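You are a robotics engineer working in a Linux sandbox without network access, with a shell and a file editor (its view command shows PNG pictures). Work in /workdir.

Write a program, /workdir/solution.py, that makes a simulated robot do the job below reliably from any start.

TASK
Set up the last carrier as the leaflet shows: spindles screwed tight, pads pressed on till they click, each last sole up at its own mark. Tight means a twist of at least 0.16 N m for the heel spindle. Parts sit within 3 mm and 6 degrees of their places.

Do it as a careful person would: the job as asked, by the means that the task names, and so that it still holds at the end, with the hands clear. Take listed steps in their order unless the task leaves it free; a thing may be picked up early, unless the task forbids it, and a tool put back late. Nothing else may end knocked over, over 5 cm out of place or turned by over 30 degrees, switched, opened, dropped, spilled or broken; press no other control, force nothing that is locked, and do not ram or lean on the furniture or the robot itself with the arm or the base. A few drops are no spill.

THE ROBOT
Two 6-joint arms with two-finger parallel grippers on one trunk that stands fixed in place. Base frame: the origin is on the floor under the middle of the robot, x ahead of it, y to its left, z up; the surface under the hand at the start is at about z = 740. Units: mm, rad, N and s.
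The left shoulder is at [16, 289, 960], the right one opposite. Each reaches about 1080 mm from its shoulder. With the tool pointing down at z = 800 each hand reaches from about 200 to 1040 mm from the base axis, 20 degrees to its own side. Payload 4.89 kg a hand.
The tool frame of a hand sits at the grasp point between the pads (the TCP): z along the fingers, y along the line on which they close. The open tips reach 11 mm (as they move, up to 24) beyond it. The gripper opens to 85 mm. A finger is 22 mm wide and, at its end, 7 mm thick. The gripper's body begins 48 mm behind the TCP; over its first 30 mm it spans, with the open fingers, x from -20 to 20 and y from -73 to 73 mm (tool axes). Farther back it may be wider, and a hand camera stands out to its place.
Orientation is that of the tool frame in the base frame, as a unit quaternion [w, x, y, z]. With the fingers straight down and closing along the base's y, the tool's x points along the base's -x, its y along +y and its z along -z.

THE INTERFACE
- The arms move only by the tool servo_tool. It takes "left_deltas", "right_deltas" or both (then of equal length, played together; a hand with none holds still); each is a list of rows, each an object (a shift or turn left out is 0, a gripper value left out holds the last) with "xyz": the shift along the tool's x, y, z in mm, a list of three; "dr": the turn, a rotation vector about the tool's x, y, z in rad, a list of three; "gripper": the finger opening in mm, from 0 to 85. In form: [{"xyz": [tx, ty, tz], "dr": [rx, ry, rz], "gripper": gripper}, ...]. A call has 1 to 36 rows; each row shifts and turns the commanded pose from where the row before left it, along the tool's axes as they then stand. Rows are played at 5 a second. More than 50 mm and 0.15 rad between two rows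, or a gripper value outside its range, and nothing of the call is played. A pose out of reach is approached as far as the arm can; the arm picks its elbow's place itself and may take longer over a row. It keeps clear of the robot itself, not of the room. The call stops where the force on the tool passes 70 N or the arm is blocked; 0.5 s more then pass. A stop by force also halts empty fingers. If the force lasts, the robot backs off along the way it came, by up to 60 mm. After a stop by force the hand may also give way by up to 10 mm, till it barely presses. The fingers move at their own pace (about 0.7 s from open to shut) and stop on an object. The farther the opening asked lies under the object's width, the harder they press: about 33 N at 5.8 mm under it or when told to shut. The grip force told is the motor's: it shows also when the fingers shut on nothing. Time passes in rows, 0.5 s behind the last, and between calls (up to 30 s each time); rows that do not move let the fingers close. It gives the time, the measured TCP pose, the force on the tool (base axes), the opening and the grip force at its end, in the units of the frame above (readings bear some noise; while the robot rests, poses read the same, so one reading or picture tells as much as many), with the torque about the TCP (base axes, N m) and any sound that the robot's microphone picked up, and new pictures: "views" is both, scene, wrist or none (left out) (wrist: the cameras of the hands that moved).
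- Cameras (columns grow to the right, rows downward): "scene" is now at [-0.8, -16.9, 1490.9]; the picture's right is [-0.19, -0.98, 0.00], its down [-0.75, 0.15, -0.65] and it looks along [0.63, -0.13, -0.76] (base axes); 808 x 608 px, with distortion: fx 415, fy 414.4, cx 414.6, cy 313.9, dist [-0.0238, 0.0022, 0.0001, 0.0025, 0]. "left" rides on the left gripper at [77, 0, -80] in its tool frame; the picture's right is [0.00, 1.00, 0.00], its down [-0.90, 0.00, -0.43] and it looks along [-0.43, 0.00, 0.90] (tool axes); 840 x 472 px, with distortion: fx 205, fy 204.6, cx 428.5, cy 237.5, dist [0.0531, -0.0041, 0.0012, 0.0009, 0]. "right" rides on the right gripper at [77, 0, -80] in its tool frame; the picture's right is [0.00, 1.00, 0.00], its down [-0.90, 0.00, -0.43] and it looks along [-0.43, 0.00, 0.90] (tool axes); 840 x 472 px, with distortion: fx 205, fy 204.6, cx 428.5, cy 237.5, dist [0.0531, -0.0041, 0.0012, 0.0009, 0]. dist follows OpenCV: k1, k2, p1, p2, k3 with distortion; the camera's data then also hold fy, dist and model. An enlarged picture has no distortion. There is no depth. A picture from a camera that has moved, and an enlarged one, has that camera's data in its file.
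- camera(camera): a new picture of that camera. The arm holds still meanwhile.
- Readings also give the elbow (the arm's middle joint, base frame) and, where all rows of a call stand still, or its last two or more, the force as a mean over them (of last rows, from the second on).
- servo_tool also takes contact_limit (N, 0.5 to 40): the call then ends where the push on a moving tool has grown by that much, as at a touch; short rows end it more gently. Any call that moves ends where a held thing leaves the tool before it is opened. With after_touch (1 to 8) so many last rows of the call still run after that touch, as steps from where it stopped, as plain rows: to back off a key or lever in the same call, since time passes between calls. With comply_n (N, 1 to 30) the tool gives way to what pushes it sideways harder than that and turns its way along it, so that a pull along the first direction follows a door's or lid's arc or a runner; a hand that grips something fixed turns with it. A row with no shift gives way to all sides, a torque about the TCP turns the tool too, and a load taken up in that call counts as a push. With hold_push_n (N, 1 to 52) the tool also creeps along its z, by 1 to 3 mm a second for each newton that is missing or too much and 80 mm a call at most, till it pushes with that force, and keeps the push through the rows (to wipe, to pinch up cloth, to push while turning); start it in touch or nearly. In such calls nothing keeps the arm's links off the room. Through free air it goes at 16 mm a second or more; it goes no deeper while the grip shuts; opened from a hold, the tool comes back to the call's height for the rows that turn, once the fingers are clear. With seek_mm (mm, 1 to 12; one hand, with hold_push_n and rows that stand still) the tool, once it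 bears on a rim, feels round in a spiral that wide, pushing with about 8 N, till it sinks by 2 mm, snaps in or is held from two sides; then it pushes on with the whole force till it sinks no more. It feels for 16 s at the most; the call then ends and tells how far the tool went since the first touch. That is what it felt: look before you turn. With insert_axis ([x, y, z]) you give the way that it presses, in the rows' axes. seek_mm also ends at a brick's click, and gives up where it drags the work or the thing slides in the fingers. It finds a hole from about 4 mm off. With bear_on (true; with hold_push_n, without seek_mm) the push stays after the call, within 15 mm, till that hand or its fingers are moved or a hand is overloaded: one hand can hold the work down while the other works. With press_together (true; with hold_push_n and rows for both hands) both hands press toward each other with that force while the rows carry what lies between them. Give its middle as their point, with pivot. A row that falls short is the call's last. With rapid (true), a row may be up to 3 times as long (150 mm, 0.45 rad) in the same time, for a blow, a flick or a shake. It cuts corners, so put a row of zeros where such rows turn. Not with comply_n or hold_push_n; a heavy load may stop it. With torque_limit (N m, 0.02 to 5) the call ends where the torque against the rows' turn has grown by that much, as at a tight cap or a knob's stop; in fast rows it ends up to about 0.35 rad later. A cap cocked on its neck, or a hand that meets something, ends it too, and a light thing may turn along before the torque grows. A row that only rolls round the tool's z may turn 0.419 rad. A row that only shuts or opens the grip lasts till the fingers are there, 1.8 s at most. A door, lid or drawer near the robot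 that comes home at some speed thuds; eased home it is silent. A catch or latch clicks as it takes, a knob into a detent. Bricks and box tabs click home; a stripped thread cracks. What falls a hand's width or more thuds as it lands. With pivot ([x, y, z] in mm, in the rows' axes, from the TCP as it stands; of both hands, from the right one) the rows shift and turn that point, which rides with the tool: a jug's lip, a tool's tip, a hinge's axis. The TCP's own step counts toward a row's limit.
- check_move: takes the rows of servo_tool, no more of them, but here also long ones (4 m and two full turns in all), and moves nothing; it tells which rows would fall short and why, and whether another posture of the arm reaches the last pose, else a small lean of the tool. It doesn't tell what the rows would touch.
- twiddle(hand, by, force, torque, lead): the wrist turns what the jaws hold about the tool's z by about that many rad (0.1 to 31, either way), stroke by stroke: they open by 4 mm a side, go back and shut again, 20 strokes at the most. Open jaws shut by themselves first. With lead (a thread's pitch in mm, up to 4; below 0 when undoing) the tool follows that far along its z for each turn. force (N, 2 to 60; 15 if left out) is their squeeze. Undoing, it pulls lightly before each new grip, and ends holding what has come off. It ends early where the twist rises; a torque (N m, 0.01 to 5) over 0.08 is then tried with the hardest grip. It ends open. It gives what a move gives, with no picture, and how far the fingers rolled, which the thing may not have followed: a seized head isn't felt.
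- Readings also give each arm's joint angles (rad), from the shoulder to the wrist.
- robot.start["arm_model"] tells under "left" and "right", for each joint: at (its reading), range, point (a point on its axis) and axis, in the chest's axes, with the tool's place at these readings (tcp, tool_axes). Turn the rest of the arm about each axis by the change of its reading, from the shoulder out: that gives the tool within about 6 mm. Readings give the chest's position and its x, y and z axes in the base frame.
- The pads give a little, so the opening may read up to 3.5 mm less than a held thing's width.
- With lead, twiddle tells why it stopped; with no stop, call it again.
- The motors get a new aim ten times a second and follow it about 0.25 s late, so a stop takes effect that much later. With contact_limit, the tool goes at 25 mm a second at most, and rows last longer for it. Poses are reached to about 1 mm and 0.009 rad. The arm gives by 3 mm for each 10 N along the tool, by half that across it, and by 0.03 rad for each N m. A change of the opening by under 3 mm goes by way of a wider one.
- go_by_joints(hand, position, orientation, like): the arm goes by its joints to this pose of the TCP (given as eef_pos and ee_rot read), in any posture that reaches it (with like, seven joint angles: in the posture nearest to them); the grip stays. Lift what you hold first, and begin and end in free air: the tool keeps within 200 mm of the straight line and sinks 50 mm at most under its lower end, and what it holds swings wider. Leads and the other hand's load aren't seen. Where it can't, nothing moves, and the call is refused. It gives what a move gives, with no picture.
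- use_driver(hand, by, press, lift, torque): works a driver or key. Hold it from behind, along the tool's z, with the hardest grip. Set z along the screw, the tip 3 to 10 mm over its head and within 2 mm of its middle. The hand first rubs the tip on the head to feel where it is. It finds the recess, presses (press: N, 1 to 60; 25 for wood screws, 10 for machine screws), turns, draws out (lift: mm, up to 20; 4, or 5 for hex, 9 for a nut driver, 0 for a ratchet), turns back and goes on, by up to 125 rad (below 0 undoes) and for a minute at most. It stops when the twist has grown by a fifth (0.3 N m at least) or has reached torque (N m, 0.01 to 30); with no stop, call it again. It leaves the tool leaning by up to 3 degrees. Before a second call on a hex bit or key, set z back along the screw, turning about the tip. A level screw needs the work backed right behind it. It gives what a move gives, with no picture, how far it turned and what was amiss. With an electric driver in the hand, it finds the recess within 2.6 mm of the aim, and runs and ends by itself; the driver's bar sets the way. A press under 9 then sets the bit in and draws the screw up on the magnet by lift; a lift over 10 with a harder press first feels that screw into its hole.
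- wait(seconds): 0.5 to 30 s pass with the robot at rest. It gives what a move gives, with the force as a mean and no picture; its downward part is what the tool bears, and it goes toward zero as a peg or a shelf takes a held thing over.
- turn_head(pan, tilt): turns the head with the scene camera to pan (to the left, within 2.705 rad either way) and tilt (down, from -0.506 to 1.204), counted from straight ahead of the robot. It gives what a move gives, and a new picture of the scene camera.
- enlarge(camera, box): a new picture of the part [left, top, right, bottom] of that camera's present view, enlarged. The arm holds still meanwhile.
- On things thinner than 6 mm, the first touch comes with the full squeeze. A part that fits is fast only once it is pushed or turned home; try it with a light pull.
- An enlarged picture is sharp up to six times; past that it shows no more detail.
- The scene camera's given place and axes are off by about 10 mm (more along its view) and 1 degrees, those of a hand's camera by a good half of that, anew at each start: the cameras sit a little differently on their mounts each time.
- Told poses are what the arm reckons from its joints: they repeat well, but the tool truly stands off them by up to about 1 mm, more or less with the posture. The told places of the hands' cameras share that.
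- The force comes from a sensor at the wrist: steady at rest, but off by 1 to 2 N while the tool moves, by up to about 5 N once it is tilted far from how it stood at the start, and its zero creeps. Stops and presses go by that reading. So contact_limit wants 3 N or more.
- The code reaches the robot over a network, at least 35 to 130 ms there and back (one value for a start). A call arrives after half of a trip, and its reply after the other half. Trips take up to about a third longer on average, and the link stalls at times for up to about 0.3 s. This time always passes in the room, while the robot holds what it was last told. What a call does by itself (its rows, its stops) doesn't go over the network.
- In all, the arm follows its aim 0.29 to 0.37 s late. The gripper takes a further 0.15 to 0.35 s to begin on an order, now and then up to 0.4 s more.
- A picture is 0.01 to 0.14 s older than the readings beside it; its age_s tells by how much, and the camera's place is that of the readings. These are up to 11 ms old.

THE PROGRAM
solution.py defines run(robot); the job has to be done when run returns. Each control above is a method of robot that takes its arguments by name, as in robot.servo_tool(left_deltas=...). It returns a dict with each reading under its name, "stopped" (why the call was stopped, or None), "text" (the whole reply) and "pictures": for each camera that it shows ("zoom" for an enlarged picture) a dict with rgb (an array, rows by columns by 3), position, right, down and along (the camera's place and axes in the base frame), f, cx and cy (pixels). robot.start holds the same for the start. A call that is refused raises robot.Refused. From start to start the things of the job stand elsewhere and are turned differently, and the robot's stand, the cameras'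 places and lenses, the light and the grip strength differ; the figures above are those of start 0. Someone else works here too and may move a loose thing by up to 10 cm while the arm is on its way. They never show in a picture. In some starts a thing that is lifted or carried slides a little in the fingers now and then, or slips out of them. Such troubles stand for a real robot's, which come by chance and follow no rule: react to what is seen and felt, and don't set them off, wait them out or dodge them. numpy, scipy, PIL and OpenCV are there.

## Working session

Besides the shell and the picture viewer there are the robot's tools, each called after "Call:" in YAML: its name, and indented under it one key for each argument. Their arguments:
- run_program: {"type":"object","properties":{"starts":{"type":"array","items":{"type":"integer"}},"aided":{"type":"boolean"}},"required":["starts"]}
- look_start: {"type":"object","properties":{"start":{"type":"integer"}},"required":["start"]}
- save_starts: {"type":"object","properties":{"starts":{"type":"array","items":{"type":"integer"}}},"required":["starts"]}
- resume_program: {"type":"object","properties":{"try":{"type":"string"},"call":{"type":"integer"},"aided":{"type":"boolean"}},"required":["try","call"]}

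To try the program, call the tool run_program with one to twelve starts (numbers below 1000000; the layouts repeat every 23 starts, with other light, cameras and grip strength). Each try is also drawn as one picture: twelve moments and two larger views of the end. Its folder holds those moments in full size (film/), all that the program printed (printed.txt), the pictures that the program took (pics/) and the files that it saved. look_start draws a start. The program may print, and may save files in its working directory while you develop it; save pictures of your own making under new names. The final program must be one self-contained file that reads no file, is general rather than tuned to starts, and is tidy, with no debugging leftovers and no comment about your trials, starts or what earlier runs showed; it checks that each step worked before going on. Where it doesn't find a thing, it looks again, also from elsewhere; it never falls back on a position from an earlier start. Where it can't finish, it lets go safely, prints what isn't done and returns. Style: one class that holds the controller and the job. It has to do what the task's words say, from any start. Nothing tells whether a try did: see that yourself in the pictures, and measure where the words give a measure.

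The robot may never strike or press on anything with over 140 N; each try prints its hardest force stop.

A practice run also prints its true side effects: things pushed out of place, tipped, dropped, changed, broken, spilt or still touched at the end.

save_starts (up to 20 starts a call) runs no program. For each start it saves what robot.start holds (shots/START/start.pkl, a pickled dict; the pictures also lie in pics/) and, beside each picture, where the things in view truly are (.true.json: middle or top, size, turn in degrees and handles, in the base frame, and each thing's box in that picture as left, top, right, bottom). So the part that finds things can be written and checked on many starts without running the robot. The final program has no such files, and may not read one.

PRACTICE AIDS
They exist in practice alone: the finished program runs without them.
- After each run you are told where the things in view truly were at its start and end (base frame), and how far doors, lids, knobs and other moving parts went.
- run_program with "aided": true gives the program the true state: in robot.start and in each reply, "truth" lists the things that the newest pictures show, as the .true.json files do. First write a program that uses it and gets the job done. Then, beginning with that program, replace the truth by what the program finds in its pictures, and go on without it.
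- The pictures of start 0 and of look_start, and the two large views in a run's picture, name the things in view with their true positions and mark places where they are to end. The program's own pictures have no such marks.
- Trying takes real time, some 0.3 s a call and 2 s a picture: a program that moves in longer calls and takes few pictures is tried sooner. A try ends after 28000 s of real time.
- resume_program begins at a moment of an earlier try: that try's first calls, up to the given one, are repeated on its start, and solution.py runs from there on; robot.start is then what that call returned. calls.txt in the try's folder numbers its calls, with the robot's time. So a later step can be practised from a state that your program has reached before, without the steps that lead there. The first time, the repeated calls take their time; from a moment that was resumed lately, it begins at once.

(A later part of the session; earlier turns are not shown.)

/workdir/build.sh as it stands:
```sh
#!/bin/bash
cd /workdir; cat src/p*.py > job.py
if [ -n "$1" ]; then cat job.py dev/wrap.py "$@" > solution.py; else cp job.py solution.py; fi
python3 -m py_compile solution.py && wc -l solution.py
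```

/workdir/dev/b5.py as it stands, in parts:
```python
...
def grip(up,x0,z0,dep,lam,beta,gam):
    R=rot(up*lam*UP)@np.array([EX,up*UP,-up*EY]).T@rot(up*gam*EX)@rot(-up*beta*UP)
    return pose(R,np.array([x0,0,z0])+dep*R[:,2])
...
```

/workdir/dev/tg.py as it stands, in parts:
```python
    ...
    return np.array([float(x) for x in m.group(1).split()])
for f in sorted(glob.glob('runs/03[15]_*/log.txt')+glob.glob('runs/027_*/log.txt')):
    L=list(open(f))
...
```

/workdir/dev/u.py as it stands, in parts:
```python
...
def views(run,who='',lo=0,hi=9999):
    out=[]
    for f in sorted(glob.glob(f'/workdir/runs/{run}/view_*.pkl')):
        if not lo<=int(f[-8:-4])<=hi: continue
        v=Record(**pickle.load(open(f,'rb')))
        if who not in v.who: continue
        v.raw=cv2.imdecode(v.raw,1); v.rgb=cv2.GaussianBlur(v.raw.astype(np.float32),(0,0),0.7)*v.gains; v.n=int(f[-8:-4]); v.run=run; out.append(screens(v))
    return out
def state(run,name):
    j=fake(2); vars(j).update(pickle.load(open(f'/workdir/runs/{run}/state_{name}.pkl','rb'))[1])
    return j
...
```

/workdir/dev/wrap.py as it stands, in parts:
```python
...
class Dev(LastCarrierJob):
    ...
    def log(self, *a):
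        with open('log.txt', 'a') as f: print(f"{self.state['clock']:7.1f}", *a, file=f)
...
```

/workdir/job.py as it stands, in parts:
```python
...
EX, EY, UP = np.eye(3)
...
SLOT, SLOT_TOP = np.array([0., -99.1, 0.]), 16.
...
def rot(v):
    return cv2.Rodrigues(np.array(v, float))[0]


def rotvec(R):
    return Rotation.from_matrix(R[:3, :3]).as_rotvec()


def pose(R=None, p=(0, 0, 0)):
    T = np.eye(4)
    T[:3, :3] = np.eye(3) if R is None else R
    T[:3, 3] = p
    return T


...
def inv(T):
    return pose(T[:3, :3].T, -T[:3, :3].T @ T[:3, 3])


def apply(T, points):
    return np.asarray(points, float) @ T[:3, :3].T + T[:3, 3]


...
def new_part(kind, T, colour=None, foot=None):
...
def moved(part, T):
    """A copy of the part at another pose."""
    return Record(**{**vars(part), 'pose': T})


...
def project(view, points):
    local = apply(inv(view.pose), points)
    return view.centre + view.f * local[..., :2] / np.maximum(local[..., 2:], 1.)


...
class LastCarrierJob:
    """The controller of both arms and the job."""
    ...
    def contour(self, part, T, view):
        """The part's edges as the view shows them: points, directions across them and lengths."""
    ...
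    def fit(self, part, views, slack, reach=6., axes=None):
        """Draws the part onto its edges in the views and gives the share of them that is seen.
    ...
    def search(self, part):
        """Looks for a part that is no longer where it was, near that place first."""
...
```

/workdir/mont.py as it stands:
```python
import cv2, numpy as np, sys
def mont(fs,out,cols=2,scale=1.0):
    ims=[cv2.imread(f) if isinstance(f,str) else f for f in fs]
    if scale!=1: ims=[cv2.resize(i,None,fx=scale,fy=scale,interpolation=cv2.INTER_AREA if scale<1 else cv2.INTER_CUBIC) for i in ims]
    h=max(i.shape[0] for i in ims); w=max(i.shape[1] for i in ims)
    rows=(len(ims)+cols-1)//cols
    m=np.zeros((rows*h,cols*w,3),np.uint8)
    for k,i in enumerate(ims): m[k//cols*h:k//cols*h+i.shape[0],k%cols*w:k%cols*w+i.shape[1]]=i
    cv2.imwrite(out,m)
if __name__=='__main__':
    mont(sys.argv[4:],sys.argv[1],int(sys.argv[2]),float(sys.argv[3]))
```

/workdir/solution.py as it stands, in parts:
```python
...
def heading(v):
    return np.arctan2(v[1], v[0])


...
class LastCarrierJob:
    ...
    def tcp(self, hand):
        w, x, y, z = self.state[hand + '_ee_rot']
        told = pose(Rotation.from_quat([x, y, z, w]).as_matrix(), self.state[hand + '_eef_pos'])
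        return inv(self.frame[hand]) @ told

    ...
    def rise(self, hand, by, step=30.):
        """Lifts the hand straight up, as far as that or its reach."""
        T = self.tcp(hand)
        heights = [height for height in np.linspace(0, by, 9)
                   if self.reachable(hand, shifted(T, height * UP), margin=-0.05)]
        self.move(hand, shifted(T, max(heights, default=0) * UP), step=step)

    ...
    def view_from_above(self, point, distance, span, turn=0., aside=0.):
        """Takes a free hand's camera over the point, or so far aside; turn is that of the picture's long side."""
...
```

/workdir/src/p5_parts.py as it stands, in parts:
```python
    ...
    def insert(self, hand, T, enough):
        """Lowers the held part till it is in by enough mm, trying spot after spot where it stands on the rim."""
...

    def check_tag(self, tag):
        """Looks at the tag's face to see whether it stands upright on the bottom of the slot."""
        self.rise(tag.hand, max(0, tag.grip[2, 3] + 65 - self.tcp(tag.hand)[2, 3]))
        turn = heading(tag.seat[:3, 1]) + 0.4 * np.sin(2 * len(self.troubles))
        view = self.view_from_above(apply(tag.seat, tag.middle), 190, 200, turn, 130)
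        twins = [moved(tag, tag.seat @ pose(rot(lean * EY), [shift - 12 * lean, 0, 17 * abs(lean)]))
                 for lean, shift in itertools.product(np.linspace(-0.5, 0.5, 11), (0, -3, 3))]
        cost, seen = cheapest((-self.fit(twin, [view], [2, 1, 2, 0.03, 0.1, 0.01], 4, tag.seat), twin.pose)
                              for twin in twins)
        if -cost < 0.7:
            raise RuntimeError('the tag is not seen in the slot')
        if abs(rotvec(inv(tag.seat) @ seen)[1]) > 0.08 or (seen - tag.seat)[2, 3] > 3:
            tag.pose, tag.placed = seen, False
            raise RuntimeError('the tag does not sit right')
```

```bash
cd /workdir && for r in 039_start20 039_start16 039_start12 039_start13 038_start13; do echo $r; ./lg $r 0 300 'check_tag|TRUTH' | cut -c1-120; done; grep -n "def look" -A28 src/p2_vision.py; cat dev/wrap.py | head -120; ls runs/039_start20; cat runs/039_start20/pics/160_zoom.json | head -40
```

```text
039_start20
98 rise/move r 5 [-8.8 -99.0 118.2] F [0 -0.7 1.5] w 21.8 0.0
101 look right check_tag/view_from_above
TRUTH [array([-3.41, -98 , 30.95])] [1.19 -99.18 20.1] [-0.19 -0.02 0.98]
132 rise/move r 5 [2.2 -98.8 114.0] F [1 -0.2 -0.6] w 21.8 0.2
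135 look right check_tag/view_from_above
TRUTH [array([-1.29, -97.29, 25.95])] [0 -99.1 16] [0 0 1]
039_start16
98 rise/move r 5 [-9.1 -99.5 124] F [0.6 0.4 -0.4] w 22.1 0.2
101 look right check_tag/view_from_above
TRUTH [array([-4.16, -98.6 , 31.03])] [-1.5 -99.87 18.58] [-0.19 0.02 0.98]
130 rise/move r 5 [-1.6 -98.8 112.1] F [0.7 0.1 -0.3] w 22.1 0.2
133 look right check_tag/view_from_above
TRUTH [array([-1.33, -98.61, 26.03])] [0 -99.1 16] [0 0 1]
144 rise/move r 3 [-1.1 -99.0 112.3] F [0.7 0.1 0] w 60.1 0.1
147 look right check_tag/view_from_above
TRUTH [array([-1.33, -98.61, 26.03])] [-0.95 -97.85 16] [0 0 1]
039_start12
100 rise/move r 5 [10.0 -99.1 119.1] F [-0.2 -0.5 -0.1] w 22.1 0.0
103 look right check_tag/view_from_above
TRUTH [array([3.15, -97.73, 32.04])] [1.21 -98.04 20.01] [0.2 -0.03 0.98]
132 rise/move r 5 [0.8 -98.8 114.4] F [0.1 -0.2 -0.2] w 22.1 0.1
135 look right check_tag/view_from_above
TRUTH [array([0.32, -97.73, 27.04])] [0 -99.1 16] [0 0 1]
039_start13
82 rise/move l 5 [7.7 -98.4 120.8] F [0.4 0 -0.2] w 22.0 0.0
85 look left check_tag/view_from_above
TRUTH [array([4.29, -98.08, 30.65])] [0.63 -99.43 19.93] [0.2 0.03 0.98]
114 rise/move l 5 [-4.1 -99.6 112.8] F [0.5 -0.6 -0.3] w 22.0 0.1
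117 look left check_tag/view_from_above
TRUTH [array([-0.71, -99.09, 25.65])] [0 -99.1 16] [0 0 1]
038_start13
82 rise/move l 5 [-0.8 -97.6 114.3] F [0.7 -0.6 0] w 22.0 0.1
85 look left check_tag/view_from_above
TRUTH [array([1.04, -98.18, 25.56])] [0 -99.1 16] [0 0 1]
96 rise/move l 3 [-1.5 -98.1 113.9] F [0.3 0.2 -0.1] w 60.5 0.1
99 look left check_tag/view_from_above
TRUTH [array([1.04, -98.18, 25.56])] [0.08 -98.66 16] [0 0 1]
141 rise/move l 5 [-6.1 -98.4 116.3] F [0.3 -0.1 0] w 22.0 0.1
144 look left check_tag/view_from_above
TRUTH [array([-1.96, -98.18, 28.56])] [-1.07 -99.92 16.72] [-0.14 0.03 0.99]
175 rise/move l 5 [-1.1 -98.8 112.6] F [0 0.2 -0.3] w 22.0 0.1
178 look left check_tag/view_from_above
TRUTH [array([-0.96, -98.18, 25.56])] [0 -99.1 16] [0 0 1]
13:    def look(self, camera, point=None, span=None):
14-        """An enlarged picture that spans so many mm around the point, or the whole view."""
15-        lens = self.lenses[camera]
16-        size = np.array(lens['rgb'].shape[1::-1], float)
17-        middle, half = size / 2, size / 2 - 1
18-        if point is not None:
19-            local = apply(inv(self.camera_pose(camera)), point)
20-            local[2] = max(local[2], 0.4 * np.linalg.norm(local))
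21-            flat = local[:2] / local[2]
22-            bulge = 1 + lens['dist'][0] * (flat @ flat) + lens['dist'][1] * (flat @ flat) ** 2
23-            half = half * np.clip(lens['f'] * span / local[2] / size[0], 1 / 6, 1)
24-            middle = np.clip(lens['f'] * flat * bulge + [lens['cx'], lens['cy']], half, size - half)
25-        box = [int(round(edge)) for edge in np.r_[middle - half, middle + half]]
26-        picture = self.call('enlarge', camera=camera, box=box)['pictures']['zoom']
27-        view = Record(camera=camera, told=self.told_pose(picture), f=picture['f'], raw=picture['rgb'],
28-                      centre=np.array([picture['cx'], picture['cy']]),
29-                      hands={hand: (self.frame[hand] @ self.tcp(hand), self.opening(hand)) for hand in HANDS})
30-        return self.develop(view)
31-
32-    def develop(self, view):
33-        """Gives a view its pose and its colours by the camera's present calibration."""
34-        view.pose = inv(self.frame[view.camera]) @ view.told @ self.mount_error[view.camera]
35-        view.screens = [(inv(view.pose) @ inv(self.frame[view.camera]) @ T, hand_boxes(opening))
36-                        for T, opening in view.hands.values()]
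37-        view.rgb = cv2.GaussianBlur(view.raw.astype(np.float32), (0, 0), 0.7) * self.gains[view.camera]
38-        return view
39-
40-    # ---------------------------------------------------------------- the plate
41-


import pickle, time, traceback
np.set_printoptions(precision=2, suppress=True, linewidth=170)
class Dev(LastCarrierJob):
    count = 0
    def log(self, *a):
        with open('log.txt', 'a') as f: print(f"{self.state['clock']:7.1f}", *a, file=f)
    def call(self, control, **kw):
        r = super().call(control, **kw); Dev.count += 1
        if r.get('truth'): self.truth = r['truth']
        if control == 'servo_tool':
            h = 'left' if 'left_deltas' in kw else 'right'; T = self.tcp(h)
            extra = [l[:200] for l in r['text'].split('\n') if not l.startswith(('left_', 'right_', 'chest', 'head', 'clock', 'truth')) and 'joints allow' not in l]
            import sys; who = [f.name for f in traceback.extract_stack()[:-1] if f.name not in ('servo', 'call')][-3:]
            self.log(Dev.count, '/'.join(who), h[0], len(kw[h + '_deltas']), {k: v for k, v in kw.items() if 'deltas' not in k} or '', T[:3, 3], 'F', (np.array(r.get(h + '_mean force', r[h + '_contact_force'])) @ self.frame[h][:3, :3]).round(1), 'M', (np.array(r[h + '_moment']) @ self.frame[h][:3, :3]), 'w', r[h + '_opening'], r[h + '_gripper_force'], *extra)
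        return r
    def feasible(self, hand, poses):
        ok = super().feasible(hand, poses); Dev.count += 1
        if not ok: self.log(Dev.count, 'INFEASIBLE', hand, len(poses), poses[-1][:3, 3])
        return ok
    def borne_out(self, part, view):
        m = apply(part.pose, part.middle); ok = super().borne_out(part, view); self.log(Dev.count, 'BORNE', part.kind, ok, m, apply(part.pose, part.middle), part.pose[:3, 2], f'{LastCarrierJob.fit(self, moved(part, part.pose), [self.last_view], RIGID, 2):.2f}'); return ok
    def look(self, camera, point=None, span=None):
        v = super().look(camera, point, span); who = '/'.join([f.name for f in traceback.extract_stack()[:-1]][-2:])
        d = {k: x for k, x in vars(v).items() if k != 'rgb'}; d['raw'] = cv2.imencode('.jpg', v.raw, [1, 97])[1]; d.update(who=who, point=point, gains=self.gains[camera], truth=getattr(self, 'truth', None), frame=self.frame[camera])
        pickle.dump(d, open(f'view_{Dev.count:04d}.pkl', 'wb')); self.log(Dev.count, 'look', camera, who); v.n = Dev.count; self.last_view = v
        return v
    def fit(self, part, views, slack, reach=6., axes=None):
        T0 = part.pose; q = super().fit(part, views, slack, reach, axes); who = [f.name for f in traceback.extract_stack()[:-1]]
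        if 'discover' not in who and who[-1] != 'sight_load':
            self.log('  fit', who[-1], part.kind, f'{q:.2f}', part.pose[:3, 3], 'moved', apply(part.pose, part.middle) - apply(T0, part.middle), rotvec(part.pose @ inv(T0)))
            self.fits.append((getattr(views[0], 'n', 0), who[-1], part.kind, part.colour, getattr(part, 'foot', None), part.pose, q)); pickle.dump(self.fits, open('fits.pkl', 'wb'))
        return q
    fits = []
    def sight_load(self, hand, views, *a, **k):
        q, T = super().sight_load(hand, views, *a, **k); part = self.load[hand]; start = part.in_hand
        self.log('  sight', traceback.extract_stack()[-2].name, part.kind, f'{q:.2f}', 'in tool', T[:3, 3], 'moved', apply(T, part.middle) - apply(start, part.middle), rotvec(T @ inv(start)))
        self.fits.append((getattr(views[0], 'n', 0), 'sight', part.kind, part.colour, getattr(part, 'foot', None), self.tcp(hand) @ T, q)); pickle.dump(self.fits, open('fits.pkl', 'wb'))
        return q, T
    def save(self, name):
        d = {k: v for k, v in vars(self).items() if k not in ('robot', 'state')}
        pickle.dump((Dev.count, d), open(f'state_{name}.pkl', 'wb')); self.log('SAVED', name, 'at call', Dev.count); print(name, Dev.count, round(self.state['clock']), end='; ')
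    def restore(self, path):
        Dev.count, d = pickle.load(open(path, 'rb')); vars(self).update(d)
        for p in self.parts:
            n = new_part(p.kind, p.pose, p.colour, getattr(p, 'foot', None)); vars(p).update({k: v for k, v in vars(n).items() if k not in vars(p)})
calls.txt
film
film.png
fits.pkl
log.txt
pics
printed.txt
solution.py
state_0.pkl
view_0007.pkl
view_0012.pkl
view_0015.pkl
view_0018.pkl
view_0021.pkl
view_0026.pkl
view_0029.pkl
view_0032.pkl
view_0035.pkl
view_0040.pkl
view_0043.pkl
view_0046.pkl
view_0049.pkl
view_0052.pkl
view_0057.pkl
view_0060.pkl
view_0063.pkl
view_0071.pkl
view_0087.pkl
view_0101.pkl
view_0106.pkl
view_0109.pkl
view_0112.pkl
view_0120.pkl
view_0135.pkl
view_0140.pkl
view_0143.pkl
view_0146.pkl
view_0149.pkl
view_0152.pkl
view_0155.pkl
view_0160.pkl
view_0163.pkl
view_0166.pkl
view_0169.pkl
view_0172.pkl
view_0177.pkl
view_0180.pkl
view_0184.pkl
view_0188.pkl
{"position": [768.2, -85.0, 981.6], "right": [-0.2606, 0.9655, 0.0022], "down": [0.8716, 0.2343, 0.4305], "along": [0.4152, 0.1141, -0.9026], "f": 680.3, "cx": -104.9, "cy": 648.6, "age_s": 0.032}
```

```bash
cd /workdir && grep -n "enlarge" runs/039_start20/calls.txt | tail -24 | cut -c1-160; ls runs/039_start20/pics | tr '\n' ' '; ls dev; grep -n "tag" src/p0_head.py
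```

```text
63:63 130.3 s enlarge
71:71 142.6 s enlarge
87:87 173.7 s enlarge
101:101 200.6 s enlarge
106:106 209.5 s enlarge
109:109 213.9 s enlarge
112:112 215.9 s enlarge
120:120 227.5 s enlarge
135:135 254.8 s enlarge
140:140 265.2 s enlarge
143:143 267.8 s enlarge
146:146 270.4 s enlarge
149:149 276.2 s enlarge
152:152 279.7 s enlarge
155:155 286.2 s enlarge
160:160 298.9 s enlarge
163:163 301.1 s enlarge
166:166 304.0 s enlarge
169:169 310.5 s enlarge
172:172 313.3 s enlarge
177:177 324.5 s enlarge
180:180 337.2 s enlarge
184:184 343.9 s enlarge
188:188 347.5 s enlarge
000_left.json 000_left.png 000_right.json 000_right.png 000_scene.json 000_scene.png 008_zoom.json 008_zoom.png 015_zoom.json 015_zoom.png 018_zoom.json 018_zoom.png 022_zoom.json 022_zoom.png 025_zoom.json 025_zoom.png 032_zoom.json 032_zoom.png 035_zoom.json 035_zoom.png 039_zoom.json 039_zoom.png 042_zoom.json 042_zoom.png 048_zoom.json 048_zoom.png 052_zoom.json 052_zoom.png 055_zoom.json 055_zoom.png 059_zoom.json 059_zoom.png 062_zoom.json 062_zoom.png 068_zoom.json 068_zoom.png 073_zoom.json 073_zoom.png 076_zoom.json 076_zoom.png 086_zoom.json 086_zoom.png 105_zoom.json 105_zoom.png 122_zoom.json 122_zoom.png 128_zoom.json 128_zoom.png 131_zoom.json 131_zoom.png 134_zoom.json 134_zoom.png 143_zoom.json 143_zoom.png 160_zoom.json 160_zoom.png 166_zoom.json 166_zoom.png 169_zoom.json 169_zoom.png 172_zoom.json 172_zoom.png 176_zoom.json 176_zoom.png 179_zoom.json 179_zoom.png 182_zoom.json 182_zoom.png 188_zoom.json 188_zoom.png 191_zoom.json 191_zoom.png 194_zoom.json 194_zoom.png 198_zoom.json 198_zoom.png 201_zoom.json 201_zoom.png 206_zoom.json 206_zoom.png 210_zoom.json 210_zoom.png 214_zoom.json 214_zoom.png 218_zoom.json 218_zoom.png a1.py
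a10.py
a11.py
a2.py
a3.py
a4.py
a5.py
a6.py
a7.py
a8.py
a9.py
an.py
b1.py
b2.py
b3.py
b4.py
b5.py
c1.py
c2.py
c3.py
c4.py
cal.py
cal004.pkl
cal005.pkl
d1.py
d10.py
d2.py
d3.py
d4.py
d5.py
d6.py
d7.py
d8.py
d9.py
dry.py
e1.py
e2.py
e3.py
e4.py
e5.py
e6.py
ed.py
eng.py
f1.py
f2.py
f3.py
f4.py
f5.py
fitlast.py
g1.py
g2.py
g3.py
g4.py
g5.py
h1.py
h10.py
h11.py
h2.py
h3.py
h4.py
h5.py
h6.py
h7.py
h8.py
h9.py
hull.pkl
hull2.pkl
lastmasks.pkl
lastmodel.pkl
lastviews.pkl
lib.py
res.py
s1.py
s2.py
s3.py
s4.py
s5.py
s6.py
t0.py
t1.py
t10.py
t11.py
t2.py
t3.py
t4.py
t5.py
t6.py
t7.py
t8.py
t9.py
tg.py
tg2.py
thr.py
thr2.py
thr3.py
u.py
v1.py
v2.py
v3.py
v4.py
v5.py
w1.py
w2.py
w3.py
wrap.py
1:"""Sets up the last carrier: spindles, posts, pads, lot tag and lasts, in the leaflet's order.
63:    'tag': Record(profile=[(1, 0), (1, 34)], section=(20, 2),
264:    whole = np.concatenate([piece[:-1] if kind == 'tag' else piece for piece in stub] + [rings])
```

```bash
cd /workdir && cat dev/tg2.py; cat dev/d5.py; sed -n 63,68p src/p0_head.py; sed -n 235,285p src/p0_head.py; ls dev/tg*.py; ls -d runs/03[5-9]*
```

```text
from u import *
import json
def twins_old(tag): return [tag.seat @ pose(rot(lean * EY), 15 * abs(lean) * UP) for lean in (0, 0.3, -0.3)]
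def twins_new(tag): return [tag.seat @ pose(rot(lean * EY), [shift - 12 * lean, 0, 17 * abs(lean)]) for lean in np.linspace(-0.4, 0.4, 9) for shift in (0, -3, 3)]
def judge(j,tag,v,starts):
    tw=[moved(tag,T) for T in starts]; r=[(j.fit(t,[v],[2,1,2,0.03,0.1,0.01],4,tag.seat),t.pose) for t in tw]
    q,T=max(r,key=lambda x:x[0]); d=inv(tag.seat)@T
    up=max([x[0] for x in r if abs(rotvec(inv(tag.seat)@x[1])[1])<0.08 and (x[1]-tag.seat)[2,3]<3],default=0)
    return f'q {q:.2f} (upright {up:.2f}) lean {rotvec(d)[1]:.2f} at {d[:3,3]}'
for run in sorted(glob.glob('/workdir/runs/03[15]_*/state_13.pkl')):
    run=run.split('/')[-2]; j=state(run,'13'); tag=[p for p in j.parts if p.kind=='tag'][0]
    n=pickle.load(open(f'/workdir/runs/{run}/state_13.pkl','rb'))[0]
    for v in views(run,'check_tag',n-5,n): print(run,judge(j,tag,v,twins_old(tag)),'|',judge(j,tag,v,twins_new(tag)))
frame=pose(rot(np.radians(-135)*UP),[832,-68,761])
for n in (874,888,902):
    d=json.load(open(f'/workdir/runs/037_start79/pics/{n}_zoom.json')); raw=cv2.imread(f'/workdir/runs/037_start79/pics/{n}_zoom.png')[...,::-1]
    v=Record(pose=inv(frame)@pose(np.array([d['right'],d['down'],d['along']]).T,d['position']),f=d['f'],centre=np.array([d['cx'],d['cy']]),rgb=cv2.GaussianBlur(raw.astype(np.float32),(0,0),0.7),screens=[])
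    best=max(((j.fit(s,[v],[8,8,0.01,.001,.001,.01],5),s.pose) for s in [new_part('slot',pose(p=SLOT+[x,y,0])) for x in (-6,-3,0,3,6) for y in (-6,-3,0,3,6)]),key=lambda x:x[0])
    v.pose=shifted(v.pose,SLOT-best[1][:3,3]); tag=new_part('tag',pose(p=SLOT+SLOT_TOP*UP)); tag.seat=tag.pose
    print(n,f'slot {best[0]:.2f}',best[1][:3,3],judge(j,tag,v,twins_old(tag)),'|',judge(j,tag,v,twins_new(tag)))
class Full(Dev):
    done = 0
    def call(self, control, **kw):
        if Dev.count > 1700: raise KeyboardInterrupt
        return super().call(control, **kw)
    def prepare(self):
        super().prepare(); self.save('0')
    def attempt(self, bring, finish):
        def guard(f):
            def g(*a):
                try: return f(*a)
                except Exception as e:
                    print(f'[step {self.done + 1} call {Dev.count}: {str(e)[:110]}]'); self.log('TROUBLE', traceback.format_exc()); raise
            return g
        self.take_stock = guard(partial(Dev.take_stock, self))
        try: super().attempt(guard(bring), guard(finish))
        finally: del self.take_stock
        self.done += 1; self.save(str(self.done))
    def search(self, part):
        self.log('SEARCH', part.kind, part.pose[:3, 3]); super().search(part); self.log('FOUND', part.pose[:3, 3], part.pose[:3, 2])
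    def save(self, name):
        d = {k: v for k, v in vars(self).items() if k not in ('robot', 'state', 'mishaps', 'troubles', 'take_stock', 'last_view')}
        pickle.dump((Dev.count, d), open(f'state_{name}.pkl', 'wb')); self.log('SAVED', name, 'at call', Dev.count)
    def withdraw(self):
        try:
            if not any(self.load.values()):
                for x in (-104, 104): self.view_from_above(np.array([x, 0, 60.]), 300, 420)
        except Exception as e: print('final views', e)
        super().withdraw()
def run(robot):
    j = Full(robot); t = time.time()
    try: j.work()
    except KeyboardInterrupt: print('budget')
    print('clock', round(j.state['clock']), 'wall', round(time.time() - t))
    'tag': Record(profile=[(1, 0), (1, 34)], section=(20, 2),
                  colour='orange', share=0.35, stub=(1., 12.), depth=12., stored=HOLDER_TOP,
                  pinch=(22., 12.), width=4., opening=22., rim=4.5, push=4.),
    'hole': Record(profile=[(5.4, -0.1), (5.4, 0)], colour=None),
    'plate': Record(profile=[(1, -0.1), (1, 0)], section=PLATE_HALF, colour=None),
    'slot': Record(profile=[(1, 0), (1, SLOT_TOP)], section=(25, 7), colour=None)}


def edges_of(rings):
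    """The edges of the surface through the rings, each with the normals of its two faces."""
    caps = [np.broadcast_to(ring.mean(0), (1,) + ring.shape) for ring in (rings[0], rings[-1])]
    here = np.concatenate([caps[0], rings, caps[1]])
    ahead = np.roll(here, -1, 1)
    normals = np.cross(ahead[:-1] - here[1:], ahead[1:] - here[:-1])
    normals *= np.sign((normals * (here[1:] - rings.mean((0, 1)))).sum())
    normals /= np.linalg.norm(normals, axis=2, keepdims=True)
    around = here[1:-1], ahead[1:-1], normals[:-1], normals[1:], here[2:]
    along = here[:-1], here[1:], np.roll(normals, 1, 1), normals, ahead[1:]
    a, b, one, two, beyond = (np.concatenate([x, y]).reshape(-1, 3) for x, y in zip(around, along))
    sharp = (one * two).sum(1) < np.where(np.maximum(one[:, 2], two[:, 2]) > 0.999, 0.9, 0.5)
    keep = ~sharp | ((one * (beyond - a)).sum(1) < 0)
    return Record(at=(a + b)[keep] / 2, run=(b - a)[keep], one=one[keep], two=two[keep], sharp=sharp[keep])


def new_part(kind, T, colour=None, foot=None):
    if kind == 'last':
        size = LAST_SCALE[colour] * [1, 1 if foot == 'R' else -1, 1]
        rings = last_rings(size)
        part = Record(colour=colour, share=0.45, foot=foot, thimble=THIMBLE * size,
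                      stub=(0., 0.), depth=42., width=56., opening=85., misses=0, rebuffs=0)
    else:
        part = Record(**vars(KINDS[kind]))
        rings = lathe(part.profile, getattr(part, 'section', None))
    radius, length = getattr(part, 'stub', (0, 0))
    stub = [lathe([(radius, -length), (radius, 0)], getattr(part, 'section', None))] if length else []
    whole = np.concatenate([piece[:-1] if kind == 'tag' else piece for piece in stub] + [rings])
    vars(part).update(kind=kind, pose=T, rings=whole, edges=edges_of(rings), bare=edges_of(whole),
                      middle=(rings.min((0, 1)) + rings.max((0, 1))) / 2, placed=False, lost=False, source=None)
    return part


def skin(part, T):
    return apply(T, part.rings.reshape(-1, 3))


def moved(part, T):
    """A copy of the part at another pose."""
    return Record(**{**vars(part), 'pose': T})


def fallen(part):
    return part.kind != 'last' and abs(part.pose[2, 2]) < 0.6


def rolled(last, p, yaw, roll):
    """A last on the mat with its toe toward yaw, rolled by that much from standing on its sole."""
    R = rot(yaw * UP) @ rot(-np.interp(abs(roll), *PITCH_BY_ROLL) * EY) @ rot(roll * EX)
dev/tg.py
dev/tg2.py
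runs/035_start18
runs/035_start19
runs/035_start20
runs/035_start21
runs/035_start22
runs/035_start31
runs/035_start37
runs/035_start38
runs/035_start47
runs/035_start51
runs/036_start47
runs/037_start69
runs/037_start71
runs/037_start72
runs/037_start73
runs/037_start75
runs/037_start76
runs/037_start78
runs/037_start79
runs/037_start80
runs/037_start82
runs/038_start12
runs/038_start13
runs/038_start16
runs/038_start20
runs/038_start51
runs/038_start79
runs/039_start12
runs/039_start13
runs/039_start16
runs/039_start20
```

```bash
cd /workdir/dev && cat u.py | head -40; cat > tg3.py <<'E'
from u import *
from multiprocessing import Pool
import re
def one(a):
    run,f,truth=a
    j=state(run,'0'); n=int(f[-8:-4])
    v=views(run,'check_tag',n-1,n+1)[0]
    tag=new_part('tag',pose(p=SLOT+SLOT_TOP*UP)); tag.seat=tag.pose
    tw=[moved(tag, tag.seat @ pose(rot(lean * EY), [shift - 12 * lean, 0, 17 * abs(lean)])) for lean, shift in itertools.product(np.linspace(-0.5, 0.5, 11), (0, -3, 3))]
    r=[(LastCarrierJob.fit(j,t,[v],[2,1,2,0.03,0.1,0.01],4,tag.seat),t.pose) for t in tw]
    q,T=max(r,key=lambda x:x[0]); d=inv(tag.seat)@T
    good=lambda T: abs(rotvec(inv(tag.seat)@T)[1])<0.08 and (T-tag.seat)[2,3]<3
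    up=max([x[0] for x in r if good(x[1])],default=0); bad=max([x[0] for x in r if not good(x[1])],default=0)
    im=np.ascontiguousarray(np.clip(v.rgb,0,255).astype(np.uint8))
    for p in project(v,j.contour(tag,T,v).at): cv2.circle(im,tuple(int(x) for x in p),1,(0,255,0),-1)
    c=project(v,apply(tag.seat,tag.middle)[None])[0].astype(int); im=np.pad(im,((150,150),(150,150),(0,0)))[c[1]:c[1]+300,c[0]:c[0]+300].copy()
    cv2.putText(im,f'{run[1:]} {n} {q:.2f}',(2,14),0,0.5,(255,255,255),1)
    return f'{run} {n} truth {truth} q {q:.2f} up {up:.2f} bad {bad:.2f} lean {rotvec(d)[1]:.2f} at {d[:3,3].round(1)} cam {(v.pose[:3,3]-tag.seat[:3,3]).round()}',im,q
jobs=[]
for run in sorted(glob.glob('/workdir/runs/03[1589]_*')):
    L=open(run+'/log.txt').read().split('\n'); 
    for i,l in enumerate(L):
        m=re.match(r'\s*[\d.]+ (\d+) look \w+ check_tag',l)
        if m:
            t=re.search(r'TRUTH \[array\((.*?)\)',L[i+1]); jobs.append((run.split('/')[-1],f'view_{int(m.group(1)):04d}.pkl',t.group(1) if t else None))
with Pool(8) as p: res=p.map(one,jobs)
for r in res: print(r[0])
low=sorted(res,key=lambda r:r[2])[:12]
cv2.imwrite('/workdir/pics/tg3.png',np.vstack([np.hstack([r[1] for r in low[i:i+4]]) for i in (0,4,8)])[...,::-1])
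E
cd .. ; ./build.sh; cd dev; nproc; time OMP_NUM_THREADS=1 python3 tg3.py
```

```text
import sys, glob, pickle; sys.path[:0]=['/workdir']
from job import *
from mont import mont
np.set_printoptions(precision=2, suppress=True, linewidth=170)
def bgr(a): return np.ascontiguousarray(np.clip(a,0,255).astype(np.uint8)[...,::-1])
def fake(n=2):
    class R: start=pickle.load(open(f'/workdir/shots/{n}/start.pkl','rb')); Refused=NotImplementedError
    return LastCarrierJob(R)
def views(run,who='',lo=0,hi=9999):
    out=[]
    for f in sorted(glob.glob(f'/workdir/runs/{run}/view_*.pkl')):
        if not lo<=int(f[-8:-4])<=hi: continue
        v=Record(**pickle.load(open(f,'rb')))
        if who not in v.who: continue
        v.raw=cv2.imdecode(v.raw,1); v.rgb=cv2.GaussianBlur(v.raw.astype(np.float32),(0,0),0.7)*v.gains; v.n=int(f[-8:-4]); v.run=run; out.append(screens(v))
    return out
def state(run,name):
    j=fake(2); vars(j).update(pickle.load(open(f'/workdir/runs/{run}/state_{name}.pkl','rb'))[1])
    return j
def dots(im,uv,c=(0,0,255),r=1):
    for u in np.reshape(uv,(-1,2)):
        if np.abs(u).max()<5000: cv2.circle(im,(int(round(u[0]*8)),int(round(u[1]*8))),r*8,c,1,cv2.LINE_AA,3)
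    return im
def truthT(v,name):
    return [(t,apply(inv(v.frame),t['centre'])) for t in v.truth if name in t['name']]
def screens(v):
    v.screens=[(inv(v.pose)@inv(v.frame)@T,hand_boxes(o)) for T,o in v.hands.values()]; return v
def draw(im,j,part,v,c=(0,255,0),s=1):
    e=j.contour(part,part.pose,v); ok=j.in_sight(v,e.at)
    for p in project(v,e.at[ok])*s+(s-1)/2: cv2.circle(im,(int(round(p[0])),int(round(p[1]))),0,c,-1)
    return im
def crop(j,part,v,size=240,half=None):
    uv=project(v,apply(part.pose,part.rings.reshape(-1,3))); c=(uv.min(0)+uv.max(0))/2; h=half or np.ptp(uv,axis=0).max()*0.65+5; s=size/2/h
    M=np.array([[s,0,size/2-s*c[0]],[0,s,size/2-s*c[1]]]); im=cv2.warpAffine(bgr(v.rgb*(150/max(np.percentile(v.rgb,80),40))),M,(size,size),flags=cv2.INTER_CUBIC)
    e=j.contour(part,part.pose,v); ok=j.in_sight(v,e.at)
    for p in project(v,e.at[ok])@M[:,:2].T+M[:,2]: cv2.circle(im,(int(round(p[0])),int(round(p[1]))),0,(0,255,0),-1)
    return im
def label(im,t): cv2.putText(im,t,(3,12),0,0.42,(255,255,255),1); return im
STANDS={13:(536,490,-90),15:(536,540,-90),16:(761,-139,-135),4:(765,-68,-135),0:(760,-146,-134),1:(797,-33,-135),2:(690,-68,-135),3:(832,-68,-135),5:(797,-104,-135),7:(486,490,-90),9:(726,-104,-135)}
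def put(j,h,T):
2237 solution.py
2
031_start12 509 truth None q 0.89 up 0.89 bad 0.51 lean 0.00 at [ 0.3  0.5 -1.1] cam [  24. -134.  202.]
031_start13 482 truth None q 1.00 up 1.00 bad 0.51 lean -0.01 at [ 0.6  0.2 -1.4] cam [ 16. 129. 203.]
031_start15 511 truth None q 0.86 up 0.86 bad 0.50 lean 0.00 at [ 0.7 -0.3 -1.4] cam [ 15. 132. 197.]
031_start16 536 truth None q 0.94 up 0.94 bad 0.55 lean -0.03 at [ 0.8 -0.3 -0.5] cam [  19. -123.  195.]
031_start17 537 truth None q 0.88 up 0.88 bad 0.56 lean -0.00 at [-1.2  0.2 -1.3] cam [  16. -124.  197.]
035_start18 528 truth None q 0.94 up 0.94 bad 0.62 lean -0.00 at [-0.6 -0.2 -1.7] cam [  35. -129.  221.]
035_start19 539 truth None q 0.89 up 0.89 bad 0.51 lean -0.00 at [ 0.6  0.2 -1.3] cam [  21. -132.  203.]
035_start20 512 truth None q 0.88 up 0.88 bad 0.62 lean -0.00 at [ 0.9  0.  -0.8] cam [  12. -133.  196.]
035_start21 499 truth None q 0.99 up 0.99 bad 0.52 lean -0.01 at [ 0.5  0.4 -0.9] cam [ 17. 131. 200.]
035_start22 568 truth None q 0.90 up 0.90 bad 0.55 lean -0.00 at [ 1.3  0.3 -1.2] cam [  18. -130.  201.]
035_start31 490 truth None q 0.90 up 0.90 bad 0.61 lean -0.00 at [-0.2  0.1 -1.3] cam [  14. -135.  203.]
035_start37 542 truth None q 0.86 up 0.86 bad 0.66 lean 0.00 at [ 1.3 -0.3 -1.2] cam [ 15. 127. 210.]
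035_start38 513 truth None q 0.91 up 0.91 bad 0.62 lean -0.00 at [-0.1  0.  -1.7] cam [ 13. 130. 198.]
035_start51 532 truth None q 0.91 up 0.91 bad 0.56 lean 0.00 at [-1.4  0.2 -1.2] cam [  24. -130.  207.]
038_start12 84 truth [  0.34, -97.7 ,  26.86] q 0.95 up 0.95 bad 0.57 lean -0.00 at [ 0.6  0.3 -0.8] cam [  14. -135.  214.]
038_start12 127 truth [  0.34, -97.7 ,  26.86] q 0.89 up 0.89 bad 0.50 lean -0.01 at [ 2.2 -0.3  0.5] cam [  63. -117.  214.]
038_start13 85 truth [  1.04, -98.18,  25.56] q 0.70 up 0.70 bad 0.54 lean -0.01 at [ 0.4 -0.3  2.1] cam [ 16. 129. 204.]
038_start13 99 truth [  1.04, -98.18,  25.56] q 0.94 up 0.94 bad 0.54 lean -0.01 at [ 0.4 -0.4 -1.2] cam [-33. 129. 204.]
038_start13 144 truth [ -1.96, -98.18,  28.56] q 0.89 up 0.48 bad 0.89 lean -0.15 at [-1.  -0.7  1.5] cam [-31. 129. 204.]
038_start13 178 truth [ -0.96, -98.18,  25.56] q 0.87 up 0.87 bad 0.63 lean 0.01 at [-1.  -0.  -1.4] cam [ 52. 116. 204.]
038_start16 84 truth [ -1.12, -98.54,  25.88] q 0.99 up 0.99 bad 0.57 lean -0.00 at [-1.7  0.2 -1.3] cam [  19. -123.  195.]
038_start16 129 truth [ -1.12, -98.54,  25.88] q 0.91 up 0.91 bad 0.59 lean 0.02 at [-1.3  0.4  0.2] cam [  59. -105.  196.]
038_start20 84 truth [  0.18, -97.26,  25.82] q 0.94 up 0.94 bad 0.54 lean 0.01 at [ 1.  -0.1 -1.7] cam [  12. -132.  197.]
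038_start20 127 truth [  0.18, -97.26,  25.82] q 0.86 up 0.86 bad 0.48 lean 0.01 at [ 2.  -0.  -1.5] cam [  59. -118.  197.]
038_start51 90 truth [ -1.44, -97.85,  26.04] q 0.96 up 0.96 bad 0.49 lean -0.00 at [-1.2  0.3 -1.1] cam [  25. -130.  209.]
038_start51 137 truth [  2.09, -98.56,  29.04] q 0.91 up 0.55 bad 0.91 lean 0.18 at [0.3 0.4 3.9] cam [  68. -110.  208.]
038_start51 169 truth [ -0.74, -98.56,  26.04] q 0.86 up 0.86 bad 0.58 lean 0.02 at [-0.5  0.  -1.6] cam [ 59. 113. 208.]
038_start51 199 truth [  4.21, -97.85,  33.04] q 0.82 up 0.57 bad 0.82 lean -0.47 at [8.9 0.4 7.3] cam [  25. -130.  208.]
038_start51 231 truth [ -0.74, -98.56,  26.04] q 0.86 up 0.86 bad 0.68 lean 0.04 at [-1.5  0.5  0.3] cam [  69. -109.  208.]
038_start79 84 truth [  0.47, -98.2 ,  24.42] q 0.97 up 0.97 bad 0.55 lean 0.00 at [-0.6  0.2 -1.4] cam [  21. -129.  204.]
038_start79 114 truth [ -3.06, -98.9 ,  29.42] q 0.74 up 0.52 bad 0.74 lean -0.32 at [ 1.  -0.4  4.7] cam [  21. -129.  204.]
038_start79 146 truth [  0.47, -99.61,  24.42] q 0.90 up 0.90 bad 0.62 lean 0.02 at [-0.5  0.  -1.7] cam [  65. -110.  203.]
038_start79 176 truth [  4.72, -98.2 ,  30.42] q 0.73 up 0.56 bad 0.73 lean -0.42 at [8.8 0.4 5.7] cam [  21. -129.  204.]
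038_start79 208 truth [  0.47, -98.2 ,  24.42] q 0.86 up 0.86 bad 0.51 lean 0.02 at [-0.3  0.2 -1.4] cam [  64. -109.  204.]
039_start12 103 truth [  3.15, -97.73,  32.04] q 0.88 up 0.62 bad 0.88 lean 0.20 at [1.2 1.  4. ] cam [  62. -117.  213.]
039_start12 135 truth [  0.32, -97.73,  27.04] q 0.89 up 0.89 bad 0.69 lean 0.02 at [ 0.1 -0.  -0.9] cam [ 49. 112. 213.]
039_start13 85 truth [  4.29, -98.08,  30.65] q 0.89 up 0.60 bad 0.89 lean 0.20 at [ 0.6 -0.3  3.9] cam [ 16. 129. 204.]
039_start13 117 truth [ -0.71, -99.09,  25.65] q 0.94 up 0.94 bad 0.70 lean -0.00 at [-1.1 -0.3 -1. ] cam [-31. 129. 204.]
039_start16 101 truth [ -4.16, -98.6 ,  31.03] q 0.91 up 0.56 bad 0.91 lean -0.19 at [-1.5 -0.8  2.6] cam [-35. 136. 196.]
039_start16 133 truth [ -1.33, -98.61,  26.03] q 0.66 up 0.66 bad 0.43 lean 0.00 at [-0.9 -0.   1. ] cam [ 56. 122. 196.]
039_start16 147 truth [ -1.33, -98.61,  26.03] q 0.99 up 0.99 bad 0.56 lean -0.00 at [-2.   0.2 -1. ] cam [   3. -122.  195.]
039_start20 101 truth [ -3.41, -98.  ,  30.95] q 0.70 up 0.58 bad 0.70 lean -0.20 at [ 1.2 -0.1  4.1] cam [  59. -118.  197.]
039_start20 135 truth [ -1.29, -97.29,  25.95] q 0.69 up 0.69 bad 0.64 lean 0.01 at [-0.9  0.4  2.8] cam [ 48. 117. 197.]
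real	0m8.612s
user	0m15.800s
sys	0m0.638s
```

```bash
cd /workdir && python3 - <<'E'
import sys; sys.path.insert(0,'dev')
from ed import sub
s=open('src/p5_parts.py').read()
i=s.index("    def check_tag(self, tag):")
s=s[:i]+'''    def sight_tag(self, tag, view):
        """The best (quality, pose) of the tag in its slot, upright or leaning on the rim."""
        twins = [moved(tag, tag.seat @ pose(rot(lean * EY), [shift - 12 * lean, 0, 17 * abs(lean) - sink]))
                 for lean, shift, sink in itertools.product(np.linspace(-0.5, 0.5, 11), (0, -3, 3), (0, 2))]
        fits = [(self.fit(twin, [view], [2, 1, 2, 0.03, 0.1, 0.01], 4, tag.seat), twin.pose) for twin in twins]
        return max(fits, key=lambda fit: fit[0])

    def check_tag(self, tag):
        """Looks at the tag's face to see whether it stands upright on the bottom of the slot."""
        self.rise(tag.hand, max(0, tag.grip[2, 3] + 65 - self.tcp(tag.hand)[2, 3]))
        for turn in heading(tag.seat[:3, 1]) + np.array([0, 0.35, -0.35]):
            quality, seen = self.sight_tag(tag, self.view_from_above(apply(tag.seat, tag.middle), 190, 200, turn, 130))
            if quality > 0.7:
                break
        else:
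            raise RuntimeError('the tag is not seen in the slot')
        if abs(rotvec(inv(tag.seat) @ seen)[1]) > 0.08 or (seen - tag.seat)[2, 3] > 3:
            tag.pose, tag.placed = seen, False
            raise RuntimeError('the tag does not sit right')
'''
open('src/p5_parts.py','w').write(s)
t=open('dev/tg3.py').read()
t=t.replace("17 * abs(lean)])) for lean, shift in itertools.product(np.linspace(-0.5, 0.5, 11), (0, -3, 3))]","17 * abs(lean)-sink])) for lean, shift, sink in itertools.product(np.linspace(-0.5, 0.5, 11), (0, -3, 3),(0,2))]").replace('Pool(8)','Pool(2)')
open('dev/tg3.py','w').write(t)
E
./build.sh; awk 'length>120' solution.py; cd dev; time OMP_NUM_THREADS=1 python3 tg3.py | cut -c1-125; head -3 ../src/p6_lasts.py
```

```text
2242 solution.py
031_start12 509 truth None q 0.94 up 0.94 bad 0.53 lean 0.00 at [ 0.4  0.4 -1.4] cam [  24. -134.  202.]
031_start13 482 truth None q 1.00 up 1.00 bad 0.56 lean -0.00 at [ 0.2 -0.2 -2.1] cam [ 16. 129. 203.]
031_start15 511 truth None q 0.90 up 0.90 bad 0.55 lean 0.00 at [ 0.6 -0.3 -2.5] cam [ 15. 132. 197.]
031_start16 536 truth None q 0.94 up 0.94 bad 0.55 lean -0.03 at [ 0.8 -0.3 -0.5] cam [  19. -123.  195.]
031_start17 537 truth None q 0.91 up 0.91 bad 0.59 lean -0.00 at [-1.2 -0.  -2.8] cam [  16. -124.  197.]
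035_start18 528 truth None q 0.95 up 0.95 bad 0.62 lean 0.00 at [-0.9  0.3 -2.6] cam [  35. -129.  221.]
035_start19 539 truth None q 0.92 up 0.92 bad 0.56 lean -0.00 at [ 0.6  0.2 -1.6] cam [  21. -132.  203.]
035_start20 512 truth None q 0.88 up 0.88 bad 0.62 lean -0.00 at [ 0.9  0.  -0.8] cam [  12. -133.  196.]
035_start21 499 truth None q 1.00 up 1.00 bad 0.54 lean 0.01 at [ 0.   0.3 -0.9] cam [ 17. 131. 200.]
035_start22 568 truth None q 0.91 up 0.91 bad 0.55 lean -0.00 at [ 1.2 -0.1 -2.7] cam [  18. -130.  201.]
035_start31 490 truth None q 0.92 up 0.92 bad 0.61 lean 0.00 at [-0.5  0.3 -2.2] cam [  14. -135.  203.]
035_start37 542 truth None q 1.00 up 1.00 bad 0.66 lean -0.00 at [ 1.3 -0.1 -2.6] cam [ 15. 127. 210.]
035_start38 513 truth None q 1.00 up 1.00 bad 0.62 lean -0.00 at [-0.2 -0.1 -2.7] cam [ 13. 130. 198.]
035_start51 532 truth None q 0.91 up 0.91 bad 0.57 lean 0.01 at [-1.6  0.4 -1.6] cam [  24. -130.  207.]
038_start12 84 truth [  0.34, -97.7 ,  26.86] q 0.98 up 0.98 bad 0.58 lean -0.01 at [ 0.8  0.2 -0.2] cam [  14. -135.  214.]
038_start12 127 truth [  0.34, -97.7 ,  26.86] q 0.90 up 0.90 bad 0.53 lean -0.03 at [ 1.8 -0.1 -0. ] cam [  63. -117.  214.]
038_start13 85 truth [  1.04, -98.18,  25.56] q 0.95 up 0.95 bad 0.62 lean -0.01 at [ 0.4  0.1 -1.8] cam [ 16. 129. 204.]
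038_start13 99 truth [  1.04, -98.18,  25.56] q 0.97 up 0.97 bad 0.54 lean -0.01 at [ 0.3 -0.3 -1.4] cam [-33. 129. 204.]
038_start13 144 truth [ -1.96, -98.18,  28.56] q 0.95 up 0.51 bad 0.95 lean -0.13 at [-1.1  0.2 -1.5] cam [-31. 129. 204.]
038_start13 178 truth [ -0.96, -98.18,  25.56] q 0.88 up 0.88 bad 0.63 lean 0.02 at [-1.2 -0.2 -1.8] cam [ 52. 116. 204.]
038_start16 84 truth [ -1.12, -98.54,  25.88] q 0.99 up 0.99 bad 0.57 lean -0.00 at [-1.7  0.2 -1.3] cam [  19. -123.  195.]
038_start16 129 truth [ -1.12, -98.54,  25.88] q 0.91 up 0.91 bad 0.73 lean 0.02 at [-1.3  0.4  0.2] cam [  59. -105.  196.]
038_start20 84 truth [  0.18, -97.26,  25.82] q 0.97 up 0.97 bad 0.58 lean 0.01 at [ 1.   0.3 -2.3] cam [  12. -132.  197.]
038_start20 127 truth [  0.18, -97.26,  25.82] q 0.92 up 0.92 bad 0.54 lean 0.01 at [ 1.8  0.3 -2.2] cam [  59. -118.  197.]
038_start51 90 truth [ -1.44, -97.85,  26.04] q 0.99 up 0.99 bad 0.52 lean 0.00 at [-1.4  0.6 -1.8] cam [  25. -130.  209.]
038_start51 137 truth [  2.09, -98.56,  29.04] q 0.91 up 0.59 bad 0.91 lean 0.18 at [0.3 0.4 3.9] cam [  68. -110.  208.]
038_start51 169 truth [ -0.74, -98.56,  26.04] q 0.93 up 0.93 bad 0.58 lean 0.01 at [-0.7 -0.1 -2.9] cam [ 59. 113. 208.]
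038_start51 199 truth [  4.21, -97.85,  33.04] q 0.87 up 0.57 bad 0.87 lean -0.46 at [8.6 0.7 6.3] cam [  25. -130.  208.]
038_start51 231 truth [ -0.74, -98.56,  26.04] q 0.86 up 0.86 bad 0.68 lean 0.04 at [-1.5  0.5  0.3] cam [  69. -109.  208.]
038_start79 84 truth [  0.47, -98.2 ,  24.42] q 0.99 up 0.99 bad 0.59 lean 0.00 at [-0.6  0.3 -1.6] cam [  21. -129.  204.]
038_start79 114 truth [ -3.06, -98.9 ,  29.42] q 0.75 up 0.54 bad 0.75 lean -0.30 at [0.3 0.4 2.4] cam [  21. -129.  204.]
038_start79 146 truth [  0.47, -99.61,  24.42] q 0.91 up 0.91 bad 0.62 lean 0.02 at [-0.9  0.5 -2.6] cam [  65. -110.  203.]
038_start79 176 truth [  4.72, -98.2 ,  30.42] q 0.77 up 0.56 bad 0.77 lean -0.45 at [8.4 0.7 6.4] cam [  21. -129.  204.]
038_start79 208 truth [  0.47, -98.2 ,  24.42] q 0.88 up 0.88 bad 0.52 lean 0.01 at [-0.6  0.6 -2.3] cam [  64. -109.  204.]
039_start12 103 truth [  3.15, -97.73,  32.04] q 0.88 up 0.62 bad 0.88 lean 0.21 at [1.  1.1 3.7] cam [  62. -117.  213.]
039_start12 135 truth [  0.32, -97.73,  27.04] q 0.94 up 0.94 bad 0.69 lean 0.01 at [-0.   0.1 -2.5] cam [ 49. 112. 213.]
039_start13 85 truth [  4.29, -98.08,  30.65] q 0.89 up 0.63 bad 0.89 lean 0.20 at [ 0.6 -0.3  3.9] cam [ 16. 129. 204.]
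039_start13 117 truth [ -0.71, -99.09,  25.65] q 1.00 up 1.00 bad 0.70 lean 0.00 at [-1.1  0.1 -2.8] cam [-31. 129. 204.]
039_start16 101 truth [ -4.16, -98.6 ,  31.03] q 0.91 up 0.56 bad 0.91 lean -0.21 at [-1.1 -0.6  2.6] cam [-35. 136. 196.]
039_start16 133 truth [ -1.33, -98.61,  26.03] q 0.93 up 0.93 bad 0.54 lean 0.01 at [-0.7  0.2 -2.7] cam [ 56. 122. 196.]
039_start16 147 truth [ -1.33, -98.61,  26.03] q 1.00 up 1.00 bad 0.58 lean -0.01 at [-1.8  0.5 -1.6] cam [   3. -122.  195.]
039_start20 101 truth [ -3.41, -98.  ,  30.95] q 0.70 up 0.62 bad 0.70 lean -0.20 at [ 1.2 -0.1  4.1] cam [  59. -118.  197.]
039_start20 135 truth [ -1.29, -97.29,  25.95] q 0.93 up 0.93 bad 0.64 lean 0.02 at [-1.4 -0.1 -2. ] cam [ 48. 117. 197.]

    # ---------------------------------------------------------------- lasts

real	0m15.558s
user	0m27.240s
sys	0m0.359s
```

```bash
cd /workdir/dev && python3 - <<'E'
from u import *
j=state('039_start20','0'); tag=new_part('tag',pose(p=SLOT+SLOT_TOP*UP)); tag.seat=tag.pose; tag.hand='right'; tag.grip=np.eye(4)
j.rise=lambda *a:None; j.troubles=[]
for n in (135,101):
    j.view_from_above=lambda *a,n=n: views('039_start20','check_tag',n,n)[0]
    try: print(n, j.check_tag(tag))
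    except RuntimeError as e: print(n,e)
E
cd ..; cmp solution.py job.py; python3 -m pyflakes solution.py 2>&1 | head; grep -nE "open\(|pickle|truth|print\(" solution.py; tail -4 solution.py; cp solution.py /tmp/solution_040.py; rm -rf /tmp/src_040; cp -r src /tmp/src_040
```

```text
135 None
101 the tag does not sit right
python3.13: No module named pyflakes
2226:                print(f'While withdrawing: {trouble}.')
2235:            print('The carrier is set up.')
2237:            print(f'Stopped because {trouble}. Not done: {", ".join(step[0] for step in steps)}.')


def run(robot):
    LastCarrierJob(robot).work()
```

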